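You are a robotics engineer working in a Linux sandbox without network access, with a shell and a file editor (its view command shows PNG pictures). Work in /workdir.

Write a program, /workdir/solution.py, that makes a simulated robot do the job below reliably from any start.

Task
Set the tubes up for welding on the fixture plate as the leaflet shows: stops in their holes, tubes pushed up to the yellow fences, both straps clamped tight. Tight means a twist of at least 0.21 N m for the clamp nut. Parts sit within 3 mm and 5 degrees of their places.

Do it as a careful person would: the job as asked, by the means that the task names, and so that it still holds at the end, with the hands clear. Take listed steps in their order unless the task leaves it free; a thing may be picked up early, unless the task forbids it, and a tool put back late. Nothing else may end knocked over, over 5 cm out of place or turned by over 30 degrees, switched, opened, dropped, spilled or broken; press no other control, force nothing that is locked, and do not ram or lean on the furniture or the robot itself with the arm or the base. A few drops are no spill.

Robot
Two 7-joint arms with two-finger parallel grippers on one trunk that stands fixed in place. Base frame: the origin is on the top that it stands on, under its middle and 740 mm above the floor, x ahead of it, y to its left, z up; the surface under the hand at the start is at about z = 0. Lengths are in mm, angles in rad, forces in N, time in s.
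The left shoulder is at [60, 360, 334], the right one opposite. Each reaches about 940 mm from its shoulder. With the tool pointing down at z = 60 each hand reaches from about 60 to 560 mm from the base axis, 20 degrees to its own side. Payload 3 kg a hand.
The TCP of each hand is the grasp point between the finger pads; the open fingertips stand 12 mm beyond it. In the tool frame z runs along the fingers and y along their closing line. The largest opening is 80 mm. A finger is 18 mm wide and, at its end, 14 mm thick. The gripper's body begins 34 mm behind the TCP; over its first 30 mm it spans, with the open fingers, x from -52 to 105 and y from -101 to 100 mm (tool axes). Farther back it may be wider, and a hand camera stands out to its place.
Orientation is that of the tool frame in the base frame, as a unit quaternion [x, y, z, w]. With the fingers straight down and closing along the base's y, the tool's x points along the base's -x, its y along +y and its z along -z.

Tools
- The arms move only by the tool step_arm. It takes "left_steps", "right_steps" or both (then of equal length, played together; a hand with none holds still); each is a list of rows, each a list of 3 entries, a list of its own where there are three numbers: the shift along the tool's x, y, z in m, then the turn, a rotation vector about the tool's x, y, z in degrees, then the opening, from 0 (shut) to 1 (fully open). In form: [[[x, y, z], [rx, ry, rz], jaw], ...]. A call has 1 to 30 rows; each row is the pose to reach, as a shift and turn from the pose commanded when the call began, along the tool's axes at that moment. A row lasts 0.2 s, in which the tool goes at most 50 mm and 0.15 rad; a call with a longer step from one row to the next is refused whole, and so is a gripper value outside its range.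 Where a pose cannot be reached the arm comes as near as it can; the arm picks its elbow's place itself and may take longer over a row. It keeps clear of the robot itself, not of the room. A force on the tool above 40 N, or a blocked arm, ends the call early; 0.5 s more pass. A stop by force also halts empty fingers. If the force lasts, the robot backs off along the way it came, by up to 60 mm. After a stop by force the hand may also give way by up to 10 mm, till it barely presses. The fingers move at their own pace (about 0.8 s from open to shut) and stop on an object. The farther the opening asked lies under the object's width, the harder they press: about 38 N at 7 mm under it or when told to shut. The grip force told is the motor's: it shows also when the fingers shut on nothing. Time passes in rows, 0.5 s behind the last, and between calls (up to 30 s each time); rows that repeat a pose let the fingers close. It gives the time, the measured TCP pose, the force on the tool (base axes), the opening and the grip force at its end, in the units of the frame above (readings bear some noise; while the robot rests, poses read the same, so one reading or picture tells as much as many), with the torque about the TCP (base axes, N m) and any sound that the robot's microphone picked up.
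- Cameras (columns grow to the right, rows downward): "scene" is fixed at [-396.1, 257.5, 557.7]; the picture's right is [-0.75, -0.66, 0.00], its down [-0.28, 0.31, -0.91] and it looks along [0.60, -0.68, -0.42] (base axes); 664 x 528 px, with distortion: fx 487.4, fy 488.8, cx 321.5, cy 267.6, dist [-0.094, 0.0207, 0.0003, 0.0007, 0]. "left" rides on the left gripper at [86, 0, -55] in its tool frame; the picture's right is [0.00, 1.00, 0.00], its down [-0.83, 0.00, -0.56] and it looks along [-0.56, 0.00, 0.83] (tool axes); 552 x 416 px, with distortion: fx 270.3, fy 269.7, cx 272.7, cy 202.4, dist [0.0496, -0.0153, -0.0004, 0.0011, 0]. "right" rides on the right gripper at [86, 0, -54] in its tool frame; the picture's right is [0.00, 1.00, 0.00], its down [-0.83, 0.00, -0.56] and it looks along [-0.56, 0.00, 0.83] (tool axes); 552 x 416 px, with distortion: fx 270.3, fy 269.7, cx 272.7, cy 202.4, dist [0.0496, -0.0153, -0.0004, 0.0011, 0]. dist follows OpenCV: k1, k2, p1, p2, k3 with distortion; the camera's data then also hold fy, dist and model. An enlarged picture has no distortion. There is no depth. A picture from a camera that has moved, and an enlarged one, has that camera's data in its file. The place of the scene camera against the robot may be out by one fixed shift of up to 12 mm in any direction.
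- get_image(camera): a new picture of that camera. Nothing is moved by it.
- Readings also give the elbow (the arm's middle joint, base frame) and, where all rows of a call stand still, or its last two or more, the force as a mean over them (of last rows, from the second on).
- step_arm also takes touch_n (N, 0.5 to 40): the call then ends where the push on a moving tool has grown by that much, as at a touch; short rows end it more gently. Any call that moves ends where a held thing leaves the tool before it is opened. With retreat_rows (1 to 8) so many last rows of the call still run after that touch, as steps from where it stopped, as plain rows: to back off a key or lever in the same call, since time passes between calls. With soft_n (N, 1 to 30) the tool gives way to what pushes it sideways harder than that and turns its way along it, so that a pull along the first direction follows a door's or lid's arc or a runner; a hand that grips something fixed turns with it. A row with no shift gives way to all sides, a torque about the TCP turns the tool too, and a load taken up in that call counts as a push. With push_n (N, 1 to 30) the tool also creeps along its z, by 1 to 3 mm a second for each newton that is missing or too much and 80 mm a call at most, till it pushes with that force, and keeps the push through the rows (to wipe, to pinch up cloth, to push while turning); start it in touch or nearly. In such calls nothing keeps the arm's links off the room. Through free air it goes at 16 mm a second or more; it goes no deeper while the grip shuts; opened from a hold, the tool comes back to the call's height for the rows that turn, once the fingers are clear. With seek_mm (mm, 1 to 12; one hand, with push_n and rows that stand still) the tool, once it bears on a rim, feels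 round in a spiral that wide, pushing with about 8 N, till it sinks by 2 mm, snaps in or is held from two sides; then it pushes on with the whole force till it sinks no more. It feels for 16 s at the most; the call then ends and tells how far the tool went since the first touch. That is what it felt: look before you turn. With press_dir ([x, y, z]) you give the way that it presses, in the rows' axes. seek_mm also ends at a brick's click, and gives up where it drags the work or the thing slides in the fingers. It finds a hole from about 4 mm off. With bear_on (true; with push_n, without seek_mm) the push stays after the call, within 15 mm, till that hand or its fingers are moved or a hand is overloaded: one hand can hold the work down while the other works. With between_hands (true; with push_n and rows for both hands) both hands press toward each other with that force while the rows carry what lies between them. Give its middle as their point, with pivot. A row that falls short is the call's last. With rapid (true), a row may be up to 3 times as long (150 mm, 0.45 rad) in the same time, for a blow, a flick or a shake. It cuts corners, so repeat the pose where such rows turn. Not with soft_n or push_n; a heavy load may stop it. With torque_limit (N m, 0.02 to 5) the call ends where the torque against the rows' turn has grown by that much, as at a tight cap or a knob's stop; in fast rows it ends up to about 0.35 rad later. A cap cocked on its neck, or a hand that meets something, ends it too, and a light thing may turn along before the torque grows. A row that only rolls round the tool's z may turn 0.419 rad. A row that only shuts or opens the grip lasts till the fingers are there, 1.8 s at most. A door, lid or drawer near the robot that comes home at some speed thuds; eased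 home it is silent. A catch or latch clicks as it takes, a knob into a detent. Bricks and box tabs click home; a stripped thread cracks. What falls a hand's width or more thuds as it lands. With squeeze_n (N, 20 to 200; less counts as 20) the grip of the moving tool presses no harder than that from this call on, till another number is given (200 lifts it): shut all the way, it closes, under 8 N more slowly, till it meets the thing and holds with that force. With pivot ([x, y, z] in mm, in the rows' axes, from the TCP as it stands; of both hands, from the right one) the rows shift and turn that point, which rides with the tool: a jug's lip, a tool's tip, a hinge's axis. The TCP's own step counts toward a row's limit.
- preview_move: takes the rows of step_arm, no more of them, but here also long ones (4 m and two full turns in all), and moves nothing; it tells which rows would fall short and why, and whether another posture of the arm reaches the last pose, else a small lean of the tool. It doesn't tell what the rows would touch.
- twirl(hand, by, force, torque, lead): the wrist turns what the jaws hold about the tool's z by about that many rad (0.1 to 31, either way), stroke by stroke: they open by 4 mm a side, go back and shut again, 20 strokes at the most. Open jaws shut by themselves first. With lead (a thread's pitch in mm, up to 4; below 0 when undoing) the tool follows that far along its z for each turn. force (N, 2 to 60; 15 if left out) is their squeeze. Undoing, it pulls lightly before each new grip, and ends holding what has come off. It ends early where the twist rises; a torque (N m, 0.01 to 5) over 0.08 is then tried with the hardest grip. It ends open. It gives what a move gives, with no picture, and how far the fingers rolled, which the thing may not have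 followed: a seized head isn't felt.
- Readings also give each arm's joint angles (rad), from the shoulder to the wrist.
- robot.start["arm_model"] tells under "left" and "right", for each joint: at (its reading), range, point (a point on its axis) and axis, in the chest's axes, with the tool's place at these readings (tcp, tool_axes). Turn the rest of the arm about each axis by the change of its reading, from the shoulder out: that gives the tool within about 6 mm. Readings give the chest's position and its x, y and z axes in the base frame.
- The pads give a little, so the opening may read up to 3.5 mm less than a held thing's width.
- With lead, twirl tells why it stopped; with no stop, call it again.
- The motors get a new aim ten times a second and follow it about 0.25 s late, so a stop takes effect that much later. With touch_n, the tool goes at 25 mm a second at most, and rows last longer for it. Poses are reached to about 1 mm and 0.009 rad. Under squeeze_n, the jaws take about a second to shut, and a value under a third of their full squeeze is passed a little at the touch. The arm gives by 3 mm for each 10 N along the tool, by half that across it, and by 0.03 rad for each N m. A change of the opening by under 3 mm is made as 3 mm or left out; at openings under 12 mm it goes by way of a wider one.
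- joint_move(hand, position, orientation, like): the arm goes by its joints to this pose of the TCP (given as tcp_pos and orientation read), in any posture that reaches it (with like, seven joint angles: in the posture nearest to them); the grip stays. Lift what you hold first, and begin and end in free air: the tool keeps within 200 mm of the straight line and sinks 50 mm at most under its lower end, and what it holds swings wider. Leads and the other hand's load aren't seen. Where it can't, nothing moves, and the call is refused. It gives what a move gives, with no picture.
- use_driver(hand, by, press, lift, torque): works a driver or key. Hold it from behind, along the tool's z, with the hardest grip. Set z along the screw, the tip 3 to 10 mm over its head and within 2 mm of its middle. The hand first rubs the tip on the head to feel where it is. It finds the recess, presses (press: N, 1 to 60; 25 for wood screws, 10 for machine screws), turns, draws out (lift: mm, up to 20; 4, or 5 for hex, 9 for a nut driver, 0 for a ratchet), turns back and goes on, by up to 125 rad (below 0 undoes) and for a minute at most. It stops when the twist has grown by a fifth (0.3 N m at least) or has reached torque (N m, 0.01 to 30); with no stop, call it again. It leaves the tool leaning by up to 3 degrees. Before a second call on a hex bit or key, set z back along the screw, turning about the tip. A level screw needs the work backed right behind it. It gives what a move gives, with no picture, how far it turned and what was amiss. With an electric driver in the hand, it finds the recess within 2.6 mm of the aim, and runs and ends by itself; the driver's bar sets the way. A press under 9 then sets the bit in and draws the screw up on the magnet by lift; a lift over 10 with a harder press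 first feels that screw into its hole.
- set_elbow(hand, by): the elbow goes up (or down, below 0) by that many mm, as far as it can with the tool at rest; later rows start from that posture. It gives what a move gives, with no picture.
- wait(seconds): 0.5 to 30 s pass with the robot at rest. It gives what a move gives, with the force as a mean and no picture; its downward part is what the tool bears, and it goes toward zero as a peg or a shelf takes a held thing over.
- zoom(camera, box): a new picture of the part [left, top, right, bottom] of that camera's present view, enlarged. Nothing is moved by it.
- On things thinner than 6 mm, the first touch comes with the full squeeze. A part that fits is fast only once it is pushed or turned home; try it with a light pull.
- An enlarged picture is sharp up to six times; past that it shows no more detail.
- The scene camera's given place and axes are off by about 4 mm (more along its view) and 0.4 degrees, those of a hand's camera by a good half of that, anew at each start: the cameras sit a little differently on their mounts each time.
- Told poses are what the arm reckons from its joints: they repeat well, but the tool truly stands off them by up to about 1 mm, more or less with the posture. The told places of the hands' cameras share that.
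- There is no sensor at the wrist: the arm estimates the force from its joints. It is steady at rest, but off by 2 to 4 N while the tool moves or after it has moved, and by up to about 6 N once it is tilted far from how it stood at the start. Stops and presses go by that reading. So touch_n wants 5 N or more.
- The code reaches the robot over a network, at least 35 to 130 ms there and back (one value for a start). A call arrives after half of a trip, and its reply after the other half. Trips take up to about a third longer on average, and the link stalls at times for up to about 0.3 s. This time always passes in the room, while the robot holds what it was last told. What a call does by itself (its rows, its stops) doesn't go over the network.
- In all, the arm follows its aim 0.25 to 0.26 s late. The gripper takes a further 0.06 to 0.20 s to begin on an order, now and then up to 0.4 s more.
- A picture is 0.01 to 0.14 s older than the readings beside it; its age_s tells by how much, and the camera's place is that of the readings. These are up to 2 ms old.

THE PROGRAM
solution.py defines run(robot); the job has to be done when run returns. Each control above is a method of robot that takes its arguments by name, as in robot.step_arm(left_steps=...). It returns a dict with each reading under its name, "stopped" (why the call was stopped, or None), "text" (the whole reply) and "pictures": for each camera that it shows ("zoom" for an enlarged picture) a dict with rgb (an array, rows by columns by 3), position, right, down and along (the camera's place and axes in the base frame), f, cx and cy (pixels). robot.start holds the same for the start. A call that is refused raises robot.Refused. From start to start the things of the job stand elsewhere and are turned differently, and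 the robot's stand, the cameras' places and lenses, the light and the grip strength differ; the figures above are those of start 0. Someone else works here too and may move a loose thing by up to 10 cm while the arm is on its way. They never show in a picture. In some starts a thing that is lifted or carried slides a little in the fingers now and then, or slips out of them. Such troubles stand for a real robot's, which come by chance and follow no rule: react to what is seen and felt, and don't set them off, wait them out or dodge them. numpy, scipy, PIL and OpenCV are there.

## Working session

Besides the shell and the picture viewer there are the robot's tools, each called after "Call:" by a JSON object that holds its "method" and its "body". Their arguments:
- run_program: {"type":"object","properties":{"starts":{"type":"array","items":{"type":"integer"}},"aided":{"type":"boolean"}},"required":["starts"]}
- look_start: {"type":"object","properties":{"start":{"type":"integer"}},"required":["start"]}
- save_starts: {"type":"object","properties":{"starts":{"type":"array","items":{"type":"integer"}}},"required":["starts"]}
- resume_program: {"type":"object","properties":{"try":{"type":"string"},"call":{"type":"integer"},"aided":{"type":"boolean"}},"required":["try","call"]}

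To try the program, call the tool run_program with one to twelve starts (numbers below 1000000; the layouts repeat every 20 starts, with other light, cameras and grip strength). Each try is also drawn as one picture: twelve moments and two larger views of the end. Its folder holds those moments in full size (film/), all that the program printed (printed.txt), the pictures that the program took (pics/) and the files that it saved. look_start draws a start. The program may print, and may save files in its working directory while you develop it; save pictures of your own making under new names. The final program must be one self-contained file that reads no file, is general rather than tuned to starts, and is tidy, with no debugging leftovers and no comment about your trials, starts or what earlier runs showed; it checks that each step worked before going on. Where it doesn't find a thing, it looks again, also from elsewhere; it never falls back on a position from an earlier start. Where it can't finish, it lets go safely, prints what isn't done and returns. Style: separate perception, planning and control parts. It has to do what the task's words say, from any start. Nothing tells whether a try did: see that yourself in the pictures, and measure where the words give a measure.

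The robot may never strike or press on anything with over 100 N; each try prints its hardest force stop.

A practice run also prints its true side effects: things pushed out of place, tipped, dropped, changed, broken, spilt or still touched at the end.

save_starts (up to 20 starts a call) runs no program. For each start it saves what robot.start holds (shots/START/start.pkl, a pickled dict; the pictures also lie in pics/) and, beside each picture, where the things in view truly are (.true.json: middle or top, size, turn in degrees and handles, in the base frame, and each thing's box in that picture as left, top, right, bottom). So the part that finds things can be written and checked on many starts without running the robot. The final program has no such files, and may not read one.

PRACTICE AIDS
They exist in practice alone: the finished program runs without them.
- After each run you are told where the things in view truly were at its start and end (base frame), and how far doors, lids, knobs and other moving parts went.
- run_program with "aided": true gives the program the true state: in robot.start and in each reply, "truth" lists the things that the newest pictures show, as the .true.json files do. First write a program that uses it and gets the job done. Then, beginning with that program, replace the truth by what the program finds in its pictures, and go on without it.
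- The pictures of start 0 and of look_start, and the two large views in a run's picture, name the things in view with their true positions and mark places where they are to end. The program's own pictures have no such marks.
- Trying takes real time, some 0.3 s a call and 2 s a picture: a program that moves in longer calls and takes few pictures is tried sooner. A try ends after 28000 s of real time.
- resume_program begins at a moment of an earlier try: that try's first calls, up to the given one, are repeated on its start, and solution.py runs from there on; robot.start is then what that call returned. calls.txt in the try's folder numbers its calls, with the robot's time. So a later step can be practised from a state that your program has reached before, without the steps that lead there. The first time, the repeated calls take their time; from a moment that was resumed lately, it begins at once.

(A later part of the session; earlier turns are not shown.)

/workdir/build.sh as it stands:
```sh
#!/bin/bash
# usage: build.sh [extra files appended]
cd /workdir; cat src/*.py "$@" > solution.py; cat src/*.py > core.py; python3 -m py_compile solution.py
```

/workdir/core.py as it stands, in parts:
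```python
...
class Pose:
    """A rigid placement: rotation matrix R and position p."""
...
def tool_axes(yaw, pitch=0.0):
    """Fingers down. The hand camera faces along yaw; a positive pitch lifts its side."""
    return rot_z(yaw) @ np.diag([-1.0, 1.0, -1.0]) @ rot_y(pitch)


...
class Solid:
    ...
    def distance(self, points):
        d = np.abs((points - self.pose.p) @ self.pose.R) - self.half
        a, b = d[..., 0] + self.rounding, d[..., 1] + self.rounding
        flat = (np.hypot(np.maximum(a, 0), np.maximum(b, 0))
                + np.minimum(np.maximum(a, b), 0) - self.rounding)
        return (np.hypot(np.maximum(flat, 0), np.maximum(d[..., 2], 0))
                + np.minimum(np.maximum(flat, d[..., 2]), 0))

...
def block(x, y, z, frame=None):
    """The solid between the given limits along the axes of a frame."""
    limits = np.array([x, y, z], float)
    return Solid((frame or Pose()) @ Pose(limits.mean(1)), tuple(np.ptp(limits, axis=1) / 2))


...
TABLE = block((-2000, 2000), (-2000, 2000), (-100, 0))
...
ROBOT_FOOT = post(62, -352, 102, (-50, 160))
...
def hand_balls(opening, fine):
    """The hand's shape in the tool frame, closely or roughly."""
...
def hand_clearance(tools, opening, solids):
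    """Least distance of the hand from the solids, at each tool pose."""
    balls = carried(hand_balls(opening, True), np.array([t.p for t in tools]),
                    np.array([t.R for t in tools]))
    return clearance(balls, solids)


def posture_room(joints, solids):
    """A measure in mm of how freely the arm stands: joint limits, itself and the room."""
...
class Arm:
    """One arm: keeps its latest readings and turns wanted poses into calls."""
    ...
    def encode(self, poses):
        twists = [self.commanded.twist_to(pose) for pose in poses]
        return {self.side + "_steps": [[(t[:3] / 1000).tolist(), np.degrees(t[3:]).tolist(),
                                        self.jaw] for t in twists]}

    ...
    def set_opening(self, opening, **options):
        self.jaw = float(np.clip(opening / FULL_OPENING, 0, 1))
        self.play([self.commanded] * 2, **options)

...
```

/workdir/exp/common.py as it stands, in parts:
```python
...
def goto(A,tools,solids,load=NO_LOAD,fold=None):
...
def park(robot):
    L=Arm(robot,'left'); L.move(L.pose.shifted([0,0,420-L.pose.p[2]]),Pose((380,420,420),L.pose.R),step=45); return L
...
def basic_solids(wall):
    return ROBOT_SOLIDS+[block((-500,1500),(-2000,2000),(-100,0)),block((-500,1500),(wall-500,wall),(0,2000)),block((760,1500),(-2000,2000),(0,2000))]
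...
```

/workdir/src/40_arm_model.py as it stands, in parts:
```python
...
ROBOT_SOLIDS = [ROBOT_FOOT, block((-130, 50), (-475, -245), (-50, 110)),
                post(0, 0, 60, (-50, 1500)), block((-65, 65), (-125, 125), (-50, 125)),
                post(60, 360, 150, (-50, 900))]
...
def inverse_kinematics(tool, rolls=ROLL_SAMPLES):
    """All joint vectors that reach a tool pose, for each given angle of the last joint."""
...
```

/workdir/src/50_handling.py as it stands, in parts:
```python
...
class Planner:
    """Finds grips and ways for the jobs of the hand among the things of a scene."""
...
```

```bash
cd /workdir
for r in 006_start0 007_start0 008_start0; do echo == $r; tail -32 runs/$r/solution.py | cut -c1-220; head -c 2500 runs/$r/printed.txt; done
```

```text
== 006_start0
def project(pic,P):
    P=np.atleast_2d(np.array(P,float))-pic['position']
    x=P@pic['right']/(P@pic['along']); y=P@pic['down']/(P@pic['along'])
    if 'dist' in pic:
        k1,k2,p1,p2,k3=pic['dist']; r2=x*x+y*y; g=1+k1*r2+k2*r2*r2+k3*r2**3
        x,y=x*g+2*p1*x*y+p2*(r2+2*x*x), y*g+p1*(r2+2*y*y)+2*p2*x*y
    return np.c_[pic['f']*x+pic['cx'],pic.get('fy',pic['f'])*y+pic['cy']]
def zoomat(robot,cam,pic,P,k,name):
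    u,v=project(pic,P)[0]; w=552/k/2; h=416/k/2
    u=np.clip(u,w,552-w); v=np.clip(v,h,416-h)
    d=robot.zoom(camera=cam,box=[float(u-w),float(v-h),float(u+w),float(v+h)]); save(name,d['pictures']['zoom'])
def zs(robot,pic,P,k,name):
    u,v=project(pic,P)[0]; W,H=664,528; w=W/k/2; h=H/k/2
    u=np.clip(u,w,W-w); v=np.clip(v,h,H-h)
    d=robot.zoom(camera='scene',box=[float(u-w),float(v-h),float(u+w),float(v+h)]); p=d['pictures']['zoom']; 
    return p
def run(robot):
    A=Arm(robot,'right')
    pic=robot.start['pictures']['scene']
    P=np.array([30,-740,290.])
    v=P+[0,0,100]-pic['position']; v/=np.linalg.norm(v)
    z=np.array([0,0,-1.]); z-=v*(z@v); z/=np.linalg.norm(z)
    h=np.cross(v,z)
    Rs=[np.c_[-v,np.cross(z,-v),z], np.c_[h,np.cross(z,h),z], np.c_[-h,np.cross(z,-h),z]]
    for i,R in enumerate(Rs):
        if i==2: A.go(P,Rs[0])
        d=A.go(P,R,jaw=1.0,hold=2); d=A.go(P,R,hold=2); print(A.q,A.p)
        for nm,Q,k in [('w',P-z*140,3.0),('f',P-z*45,6)]:
            p=zs(robot,pic,Q,k,''); p['tcp']=A.p; p['R']=A.R; p['q']=A.q; save('%s%d'%(nm,i),p)
        if i==0:
            A.go(jaw=0.3,hold=4)
            p=zs(robot,pic,P-z*45,6,''); p['tcp']=A.p; p['R']=A.R; p['q']=A.q; save('g0',p)
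[-1.724 -0.384  0.099  2.56  -0.035  1.094 -0.45 ] [  29.6 -740.4  290.6]
[-1.969 -0.4    0.337  2.555  0.061  1.105  1.037] [  30.2 -739.9  290.1]
[-1.496 -0.377 -0.119  2.552 -0.124  1.115 -1.943] [  29.8 -740.   289.6]
== 007_start0
def fk(q):
    R3=rz(q[0])@ry(q[1])@rz(q[2]); E=SH+R3@[82.5,0,316]
    R4=R3@ry(q[3]); W=E+R4@[-82.5,0,384]; R6=R4@rz(q[4])@ry(q[5])
    return W+R6@[-88,0,207], R6@rz(q[6]), E, W
def ik(p,R,q7):
    R6=R@rz(-q7); W=p-R6@[-88,0,207]-SH; d=np.linalg.norm(W)
    l1=np.hypot(82.5,316); l2=np.hypot(82.5,384); c=(d*d-l1*l1-l2*l2)/(2*l1*l2)
    if abs(c)>1: return []
    q4=np.arccos(c)+np.arctan2(82.5,316)+np.arctan2(82.5,384)
    w4=ry(-q4)@[82.5,0,316]+[-82.5,0,384]; w6=R6.T@W
    h=np.hypot(w6[0],w6[2]); out=[]
    if abs(w4[2])>h: return []
    for sg in (1,-1):
        q6=np.arctan2(-w6[0],w6[2])+sg*np.arccos(w4[2]/h); q6=(q6+1.5)%(2*np.pi)-1.5
        w5=ry(q6)@w6; q5=-np.arctan2(w5[1]*np.sign(w4[0]),w5[0]*np.sign(w4[0]))
        R3=R6@ry(-q6)@rz(-q5)@ry(-q4)
        for s2 in (1,-1):
            q=np.array([np.arctan2(s2*R3[1,2],s2*R3[0,2]),s2*np.arccos(np.clip(R3[2,2],-1,1)),np.arctan2(s2*R3[2,1],-s2*R3[2,0]),q4,q5,q6,q7])
            if np.all(q>LO+.03) and np.all(q<HI-.03): out.append(q)
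    return out
def rows_to(A,p,R,jaw=1.0,n=10):
    dp=A.R.T@(np.array(p)-A.p); rv=Rot.from_matrix(A.R.T@R).as_rotvec()
    return [[list(dp*(i+1)/n/1000),list(np.degrees(rv)*(i+1)/n),jaw] for i in range(n)]
def run(robot):
    np.set_printoptions(precision=2,suppress=True,linewidth=150)
    A=Arm(robot,'right')
    A.go([250,-650,250],Rdown(45)); A.go([360,-420,200],Rdown(170)); print(A.q)
    for P,yaw in [((212.5,-368.6,40),180),((212.5,-368.6,40),90),((262.5,-368.6,40),180),((312.5,-368.6,40),180),((312.5,-368.6,40),90)]:
        d=robot.preview_move(right_steps=rows_to(A,P,Rdown(yaw))); print(P,yaw,d['text'])
    print({k:v for k,v in d.items() if k!='text'})
    d=A.go([212.5,-368.6,120],Rdown(180),step=20); print(d['text'])
    d=robot.get_image(camera='scene')
[-0.26 -0.55  0.08  2.98  0.07  0.7  -3.22]
(212.5, -368.6, 40) 180 right hand would fall short: row 2, 3, 4, 5, 6, 7, 8, 9, 10 (row 2: joint 4, 7 at its end (1 is at the shoulder); short by 10.0 mm and 0.0 rad; no clear posture reaches the last pose from here; it does with the tool turned by [-0.192, 0.192, 0.0] rad about the base axes)
(212.5, -368.6, 40) 90 right hand would fall short: row 3, 4, 5, 6, 7, 8, 9, 10 (row 3: the arm would meet the robot's body; short by 6.0 mm and 0.035 rad; no clear posture reaches the last pose from here)
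(262.5, -368.6, 40) 180 right hand would fall short: row 4, 5, 6, 7, 8, 9, 10 (row 4: the arm would meet the robot's body; short by 20.0 mm and 0.017 rad; another posture of the arm reaches the last pose)
(312.5, -368.6, 40) 180 right hand would fall short: row 6, 7, 8, 9, 10 (row 6: the arm would meet the robot's body; short by 20.0 mm and 0.017 rad; another posture of the arm reaches the last pose)
(312.5, -368.6, 40) 90 every row is in reach
{'stopped': None, 'every row is in reach': '', 'pictures': {}}
clock: 7.1
left_tcp_pos: [571.0, -112.7, 319.7]
left_orientation: [0.0, 1.0, -0.001, 0.0]
left_contact_force: [0.0, 0.4, 0.8]
left_torque: [-0.12, 0.0, 0.1]
left_gripper_width: 80.0
left_finger_force: 0.0
left_joint angles: [0.726, 0.476, 0.026, 1.435, -0.012, 1.23, 0.752]
left_elbow: [222.0, 213.9, 577.0]
right_tcp_pos: [335.3, -411.5, 187.2]
right_orientation: [0.997, -0.073, 0.0, -0.002]
right_contact_force: [-1.0, -1.0, -0.9]
right_torque: [0.15, -0.23, 0.1]
right_gripper_width: 80.0
right_finger_force: 0.1
right_joint angles: [-0.742, -0.74, 0.74, 3.033, 0.674, 0.824, -3.641]
right_elbow: [-26.0, -205.2, 609.0]
right hand out of reach, approached as far as the arm can: row 2 (row 2: joint 4, 7 at its end (1 is at the shoulder); short by 9.0 mm and 0.0 rad)
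right joints allow a turn about the tool's z of: [6.109, 0.0]
chest position: [0.1, 0.3, 333.9]
chest axes: [[1.0, 0.0, 0.0], [0.0, 1.0, 0.0], [0.0, 0.0, 1.0]]
== 008_start0
        d=robot.joint_move(hand='right',position=[float(v) for v in p],orientation=[float(v) for v in Rot.from_matrix(R).as_quat()],like=[float(v) for v in q]); A.upd(d)
        print('JM',q,'->',A.q,'err',A.p-p,d['clock'],d['stopped'],[l for l in d['text'].split('\n') if not l.startswith(('left_','right_','chest','clock','right joints'))])
    except robot.Refused as e: print('refused',q,e)
def st(A,p,R,**k):
    d=A.go(p,R,**k); print('ST',p,'->',A.p,A.q,selfclear(A.q,True),[l for l in d['text'].split('\n') if not l.startswith(('left_','right_','chest','clock','right joints'))])
def run(robot):
    np.set_printoptions(precision=2,suppress=True,linewidth=150)
    A=Arm(robot,'right')
    A.go([330,-560,150],Rdown(45)); print(A.q)
    b=[t for t in best((312,-468,110),Rdown(90)) if t[3][4]>0]; q=b[0][3]; q0=A.q.copy()
    for t in (0.33,0.66,1): print(fk(q0+(q-q0)*t)[0])
    jm(robot,A,q)
    st(A,[312,-468,80],Rdown(90))
    st(A,[312,-468,130],Rdown(90))
    st(A,[262,-468,100],Rdown(90))
    st(A,[238,-468,70],Rdown(90))
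    robot.get_image(camera='scene')
    st(A,[270,-368,90],Rdown(90))
    st(A,[270,-368,60],Rdown(90))
    st(A,[220,-368,60],Rdown(90),step=3)
    st(A,[270,-368,90],Rdown(90))
    st(A,[270,-368,90],Rdown(180))
    st(A,[212,-368,90],Rdown(180))
    st(A,[212,-368,45],Rdown(180))
    robot.get_image(camera='scene')
    st(A,[172,-368,45],Rdown(180),step=3)
    st(A,[212,-368,100],Rdown(180))
    st(A,[312,-368,120],Rdown(180))
    st(A,[412,-368,120],Rdown(180))
    st(A,[412,-368,120],Rdown(90))
    st(A,[312,-368,110],Rdown(90))
    d=robot.twirl(hand='right',by=3.0); A.upd(d); print(d['text'])
[-0.92 -0.27  0.33  2.92  0.19  0.49 -1.56]
[ 387.02 -592.21  151.43]
[ 360.09 -589.93  126.69]
[ 312. -468.  110.]
JM [-1.24  0.23  0.97  2.6   2.69 -0.45  1.7 ] -> [-1.22  0.23  0.95  2.6   2.69 -0.45  1.7 ] err [ 0.  -0.  -0.1] 7.7 None []
ST [312, -468, 80] -> [ 312.  -468.3   79.8] [-1.05  0.31  0.8   2.61  2.53 -0.38  1.87] (np.float64(109.98142260245947), np.int64(0), array([-21., 102., -34.,   0.]), np.False_) []
ST [312, -468, 130] -> [ 311.5 -467.5  130.5] [-1.36  0.17  1.06  2.59  2.82 -0.49  1.54] (np.float64(92.54436083782662), np.int64(4), array([ -30.,  102., -115.,    0.]), np.False_) []
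ST [262, -468, 100] -> [ 262.3 -467.9   99.6] [-1.38  0.15  1.    2.73  2.79 -0.35  1.53] (np.float64(69.08634604315388), np.int64(2), array([-30., 102., -85.,   0.]), np.False_) []
ST [238, -468, 70] -> [ 238.5 -467.7   70.1] [-1.17  0.18  0.81  2.81  2.57 -0.24  1.77] (np.float64(51.3071510994868), np.int64(2), array([-30., 102., -70.,   0.]), np.False_) []
ST [270, -368, 90] -> [ 269.5 -368.    88.7] [-0.81  0.13  0.92  2.79  2.75 -0.3   2.05] (np.float64(50.337870128583205), np.int64(2), array([ -7., 102., -34.,   0.]), np.False_) []
ST [270, -368, 60] -> [ 269.6 -367.6   80.2] [-0.66  0.15  0.77  2.79  2.72 -0.27  2.08] (np.float64(48.813113605832896), np.int64(0), array([ -7., 102., -34.,   0.]), np.False_) ['stops so far: 1, the hardest at 105 N', 'stopped in row 1 (right hand): the force on the tool passed its limit at 105 N (the readings are from after the stop); the commanded pose is now the measured one']
ST [220, -368, 60] -> [ 267.5 -368.1   79.4] [-0.64  0.14  0.76  2.8   2.73 -0.25  2.08] (np.float64(46.035746156924446), np.int64(0), array([ -7., 102., -34.,   0.]), np.False_) ["right hand out of reach, approached as far as the arm can: row 4 (row 4: the arm would meet the robot's body; short by 6.0 mm and 0.0 rad)", 'stops so far: 1, the hardest at 105 N']
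ST [270, -368, 90] -> [ 266.2 -367.8   88.7] [-0.74  0.13  0.82  2.78  2.82 -0.3   1.96] (np.float64(46.45040755628146), np.int64(2), array([ -7., 102., -34.,   0.]), np.False_) ['stops so far: 1, the hardest at 105 N']
ST [270, -368, 90] -> [ 270.5 -367.6   89.8] [-1.1   0.19  1.26  2.82  2.55 -0.32  0.72] (np.float64(49.24424013655215), np.int64(4), array([   0.,    0., -255.,   46.]), np.False_) ['stops so far: 1, the hardest at 105 N']
ST [212, -368, 90] -> [ 248.8 -368.    89.7] [-1.24  0.13  1.39  2.87  2.66 -0.28  0.61] (np.float64(21.58956607872851), np.int64(4), array([   0.,    0
```

```bash
cd /workdir; cat > exp/probe.py <<'E'
def run(robot):
    A=Arm(robot,'right'); park(robot)
    solids=basic_solids(-890)+[block((-300,900),(-2000,2000),(0,120))]
    goto(A,[Pose((330,-560,200),tool_axes(0,0.3))],solids); A.set_opening(34); out=[]
    P=[(169,-373,28),(131,-444,28),(81,-465,28),(165,-265,38)][{-779:0,-486:1,-527:2,-359:3}[int(robot.start['right_tcp_pos'][1])]] if False else None
    for P in [(169,-373,28),(131,-444,28),(81,-465,28),(165,-265,38)]:
        az=np.arctan2(P[1]+360,P[0]-60)
        for pitch in (-40,-30,-20,20,35,48,60):
            line=''
            for d in range(-60,61,20):
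                yaw=az+np.radians(d)+(np.pi if pitch<0 else 0)
                T=Pose(P,tool_axes(yaw,np.radians(pitch)))
                try: t=robot.preview_move(**A.encode([T]))['text']
                except robot.Refused as e: t='REF '+str(e)
                out.append((P,yaw,pitch,t))
                ok='no clear posture' not in t
                room=hand_clearance([T],34,ROBOT_SOLIDS)[0]; q=inverse_kinematics(T); pr=posture_room(q,[TABLE]).max() if len(q) else -99
                line+=' %s%4d%4d |'%('Y' if ok else '.',room,pr)
            print(P,'%4d'%pitch,line)
    pickle.dump(out,open('probe.pkl','wb'))
E
./build.sh exp/common.py exp/probe.py
```

```text
(no output)
```

Call:
{"method": "run_program", "body": {"starts": [0]}}

```text
start 0: the program ran to its end; ended at 19 s after 199 calls; force stops 0; side effects: none; picture: runs/014_start0/film.png
truly, at the start (base frame, mm): long tube middle [454.0, -92.0, 13.0], turned 9.0 degrees; long tube middle [318.0, -186.0, 13.0], turned 1.0 degrees; short tube middle [191.0, -261.0, 13.0], turned -8.0 degrees; short tube middle [404.0, -257.0, 13.0], turned -177.0 degrees; short tube middle [515.0, -806.0, 13.0], turned 179.0 degrees; round stop middle [87.0, -527.0, 17.0], turned -150.0 degrees; round stop middle [168.0, -803.0, 17.0], turned -122.0 degrees; round stop middle [37.0, -731.0, 17.0], turned -91.0 degrees; round stop middle [163.0, -556.0, 17.0], turned -136.0 degrees; round stop middle [93.0, -780.0, 17.0], turned 41.0 degrees; round stop middle [68.0, -592.0, 17.0], turned -51.0 degrees; clamp strap middle [458.0, -704.0, 6.0], turned -85.0 degrees; clamp strap middle [415.0, -752.0, 6.0], turned -92.0 degrees; clamp nut middle [491.0, -436.0, 6.0], turned -119.0 degrees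; clamp nut middle [472.0, -543.0, 6.0], turned 152.0 degrees; stop block middle [260.0, -765.0, 9.0], turned -90.0 degrees
truly, at the end (base frame, mm): long tube middle [454.0, -92.0, 13.0], turned 9.0 degrees; long tube middle [318.0, -186.0, 13.0], turned 1.0 degrees; short tube middle [191.0, -261.0, 13.0], turned -8.0 degrees; short tube middle [404.0, -257.0, 13.0], turned -177.0 degrees; short tube middle [515.0, -806.0, 13.0], turned 179.0 degrees; round stop middle [87.0, -527.0, 17.0], turned -150.0 degrees; round stop middle [168.0, -803.0, 17.0], turned -122.0 degrees; round stop middle [37.0, -731.0, 17.0], turned -91.0 degrees; round stop middle [163.0, -556.0, 17.0], turned -136.0 degrees; round stop middle [93.0, -780.0, 17.0], turned 41.0 degrees; round stop middle [68.0, -592.0, 17.0], turned -51.0 degrees; clamp strap middle [458.0, -704.0, 6.0], turned -85.0 degrees; clamp strap middle [415.0, -752.0, 6.0], turned -92.0 degrees; clamp nut middle [491.0, -436.0, 6.0], turned -119.0 degrees; clamp nut middle [472.0, -543.0, 6.0], turned 152.0 degrees; stop block middle [260.0, -765.0, 9.0], turned -90.0 degrees
38 -16 | . -38 -25 | . -38 -28 | . -38 -25 | . -33 -16 | . -51 -14 |
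(169, -373, 28)   48  . -28  -2 | . -23   0 | . -23  -3 | . -21  -4 | . -24  -3 | . -24   0 | . -42  -2 |
(169, -373, 28)   60  . -26   6 | . -21  17 | . -11  18 | .  -7  19 | . -16  18 | . -24  17 | . -35   6 |
(131, -444, 28)  -40  . -32  -9 | . -20  -3 | Y  -6  -6 | Y  -1 -43 | .  -9 -48 | . -17   2 | . -43  -9 |
(131, -444, 28)  -30  . -39 -18 | . -21   4 | . -11   3 | .  -8   3 | . -13   3 | . -18   4 | . -50 -18 |
(131, -444, 28)  -20  . -45 -27 | . -24  -5 | . -23  -8 | . -19  -9 | . -24  -8 | . -25  -5 | . -57 -27 |
(131, -444, 28)   20  . -45 -27 | . -43 -26 | . -54 -45 | . -54 -54 | . -54 -45 | . -35 -26 | . -57 -27 |
(131, -444, 28)   35  . -35 -13 | . -32 -15 | . -38 -25 | . -38 -28 | . -38 -25 | . -28 -15 | . -47 -13 |
(131, -444, 28)   48  . -28  -2 | . -18   0 | . -17  -3 | . -15  -4 | . -18  -3 | . -18   0 | . -38  -2 |
(131, -444, 28)   60  . -28   6 | . -15  17 | Y  -6  18 | Y  -1  19 | . -10  18 | . -18  17 | . -30   6 |
(81, -465, 28)  -40  . -62 -11 | . -47  -2 | Y -18 -53 | .  -2 -46 | .  -9 -55 | . -17   0 | . -41 -11 |
(81, -465, 28)  -30  . -62 -20 | . -47   1 | . -25   0 | .  -8   0 | . -13   0 | . -17   1 | . -48 -20 |
(81, -465, 28)  -20  . -56 -29 | . -48  -8 | . -32 -11 | . -19 -12 | . -24 -11 | . -24  -8 | . -54 -29 |
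(81, -465, 28)   20  . -56 -29 | . -48 -28 | . -54 -48 | . -54 -57 | . -54 -48 | . -38 -28 | . -54 -29 |
(81, -465, 28)   35  . -62 -15 | . -47 -18 | . -38 -28 | . -38 -31 | . -38 -28 | . -29 -18 | . -44 -15 |
(81, -465, 28)   48  . -61  -4 | . -44  -3 | . -18  -5 | . -16  -6 | . -18  -5 | . -18  -3 | . -35  -4 |
(81, -465, 28)   60  . -62   5 | . -41  14 | Y  -7  15 | Y  -2  16 | .  -9  15 | . -18  14 | . -28   5 |
(165, -265, 38)  -40  . -23   0 | Y   3   7 | Y  12   7 | Y  18   7 | Y  10   1 | Y   2  20 | . -30   4 |
(165, -265, 38)  -30  . -29   1 | Y   3  13 | Y   7   2 | Y  11   0 | Y   6   3 | Y  -1  13 | . -36   1 |
(165, -265, 38)  -20  . -36  -7 | Y  -4  22 | .  -3  22 | Y   0  21 | .  -4  22 | Y  -8  22 | . -43  -7 |
(165, -265, 38)   20  . -36  -7 | . -25   1 | . -40 -16 | . -40 -22 | . -38 -16 | . -21   1 | . -43  -7 |
(165, -265, 38)   35  . -26   5 | . -12   2 | . -19   6 | . -18   2 | . -18   6 | . -10   3 | . -33   5 |
(165, -265, 38)   48  . -17  15 | Y   2  31 | Y   1  28 | Y   4  27 | Y   1  28 | Y   1  31 | . -24  15 |
(165, -265, 38)   60  . -10  23 | Y   3  48 | Y  11  50 | Y  18  51 | Y   9  50 | Y   1  48 | . -17  23 |
```

```bash
cd /workdir; head -8 runs/014_start0/printed.txt; python3 - <<'E'
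import pickle,sys,re,collections
sys.path.insert(0,'/workdir')
from core import *
o=pickle.load(open('runs/014_start0/probe.pkl','rb'))
print(collections.Counter(re.sub(r'[-\d.]+','#',t.split('rad;')[-1]) for *_,t in o))
# which hand point limits, for the accepted ones
B=hand_balls(34,True)
for P,yaw,pitch,t in o:
    T=Pose(P,tool_axes(yaw,np.radians(pitch))); W=T(B[:,:3]); d=ROBOT_FOOT.distance(W); k=d.argmin()
    ok='no clear posture' not in t
    if (ok and d[k]<2) or (not ok and d[k]>-10): print('Y' if ok else '.',P,pitch,'%.0f'%d[k],B[k,:3].round(),W[k].round(), t.split('rad;')[-1][50:110])
E
```

```text
(169, -373, 28)  -40  . -33  -9 | . -21  -3 | . -11  -6 | .  -7 -44 | . -16 -48 | . -24   1 | . -48  -9 |
(169, -373, 28)  -30  . -40 -18 | . -21   3 | . -17   3 | . -14   3 | . -19   3 | . -24   3 | . -54 -18 |
(169, -373, 28)  -20  . -47 -27 | . -30  -5 | . -28  -9 | . -25 -10 | . -30  -9 | . -31  -5 | . -61 -27 |
(169, -373, 28)   20  . -47 -27 | . -49 -26 | . -54 -46 | . -54 -54 | . -54 -46 | . -38 -26 | . -61 -27 |
(169, -373, 28)   35  . -37 -14 | . -38 -16 | . -38 -25 | . -38 -28 | . -38 -25 | . -33 -16 | . -51 -14 |
(169, -373, 28)   48  . -28  -2 | . -23   0 | . -23  -3 | . -21  -4 | . -24  -3 | . -24   0 | . -42  -2 |
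(169, -373, 28)   60  . -26   6 | . -21  17 | . -11  18 | .  -7  19 | . -16  18 | . -24  17 | . -35   6 |
(131, -444, 28)  -40  . -32  -9 | . -20  -3 | Y  -6  -6 | Y  -1 -43 | .  -9 -48 | . -17   2 | . -43  -9 |
Counter({' no clear posture reaches the last pose from here)': 112, ' no clear posture reaches the last pose from here; it does with the tool turned by [#, #, #] rad about the base axes)': 54, ' another posture of the arm reaches the last pose)': 17, 'every row is in reach': 13})
. (169, -373, 28) -40 -7 [ -9. -17.  12.] [ 157. -354.   25.]  it does with the tool turned by [-0.122, 0.192, 0.122] rad 
. (169, -373, 28) 60 -8 [ 9. 17. 12.] [ 156. -354.   30.]  it does with the tool turned by [0.262, -0.035, -0.454] rad
Y (131, -444, 28) -40 -6 [-9. 31. 12.] [  97. -441.   25.] 
Y (131, -444, 28) -40 -1 [ -9. -17.  12.] [ 135. -422.   25.] 
. (131, -444, 28) -40 -10 [ -9. -31.  12.] [ 134. -410.   25.]  it does with the tool turned by [0.349, -0.192, -0.332] rad
. (131, -444, 28) -30 -8 [-52. -10. -48.] [ 125. -421.   96.]  it does with the tool turned by [0.035, 0.244, 0.087] rad a
Y (131, -444, 28) 60 -7 [  9. -31.  12.] [  97. -441.   30.] 
Y (131, -444, 28) 60 -2 [ 9. 17. 12.] [ 134. -422.   30.] 
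Y (81, -465, 28) -40 -8 [-9. 31. 12.] [  53. -446.   25.] 
. (81, -465, 28) -40 -1 [ -9. -17.  12.] [  95. -447.   25.]  it does with the tool turned by [0.035, -0.192, -0.175] rad
. (81, -465, 28) -40 -9 [ -9. -31.  12.] [ 100. -436.   25.]  it does with the tool turned by [0.105, -0.175, -0.175] rad
. (81, -465, 28) -30 -8 [-52.   0. -48.] [  77. -444.   96.]  it does with the tool turned by [0.157, 0.192, 0.087] rad a
Y (81, -465, 28) 60 -8 [  9. -31.  12.] [  53. -446.   30.] 
Y (81, -465, 28) 60 -1 [ 9. 17. 12.] [  95. -447.   30.] 
. (81, -465, 28) 60 -10 [ 9. 31. 12.] [ 100. -436.   30.]  it does with the tool turned by [0.419, 0.035, -0.314] rad 
Y (165, -265, 38) -30 -2 [-20. -86. -34.] [  79. -254.   77.] 
Y (165, -265, 38) -20 -5 [-52.  20. -48.] [ 133. -286.  101.] 
. (165, -265, 38) -20 -4 [-52.  20. -48.] [ 142. -296.  101.]  it does with the tool turned by [-0.227, -0.087, 0.087] rad
Y (165, -265, 38) -20 0 [-52.   0. -48.] [ 141. -287.  101.] 
. (165, -265, 38) -20 -5 [-52. -20. -48.] [ 132. -284.  101.]  it does with the tool turned by [0.122, 0.209, -0.087] rad 
Y (165, -265, 38) -20 -9 [-20. -86. -34.] [  79. -260.   77.] 
Y (165, -265, 38) 48 2 [ 95. -13. -47.] [ 143. -288.  140.] 
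Y (165, -265, 38) 48 1 [ 95.  13. -47.] [ 140. -284.  140.] 
Y (165, -265, 38) 48 2 [ 9. 31. 12.] [ 132. -276.   37.] 
Y (165, -265, 38) 60 2 [ 9. 31. 12.] [ 132. -276.   40.] 
```

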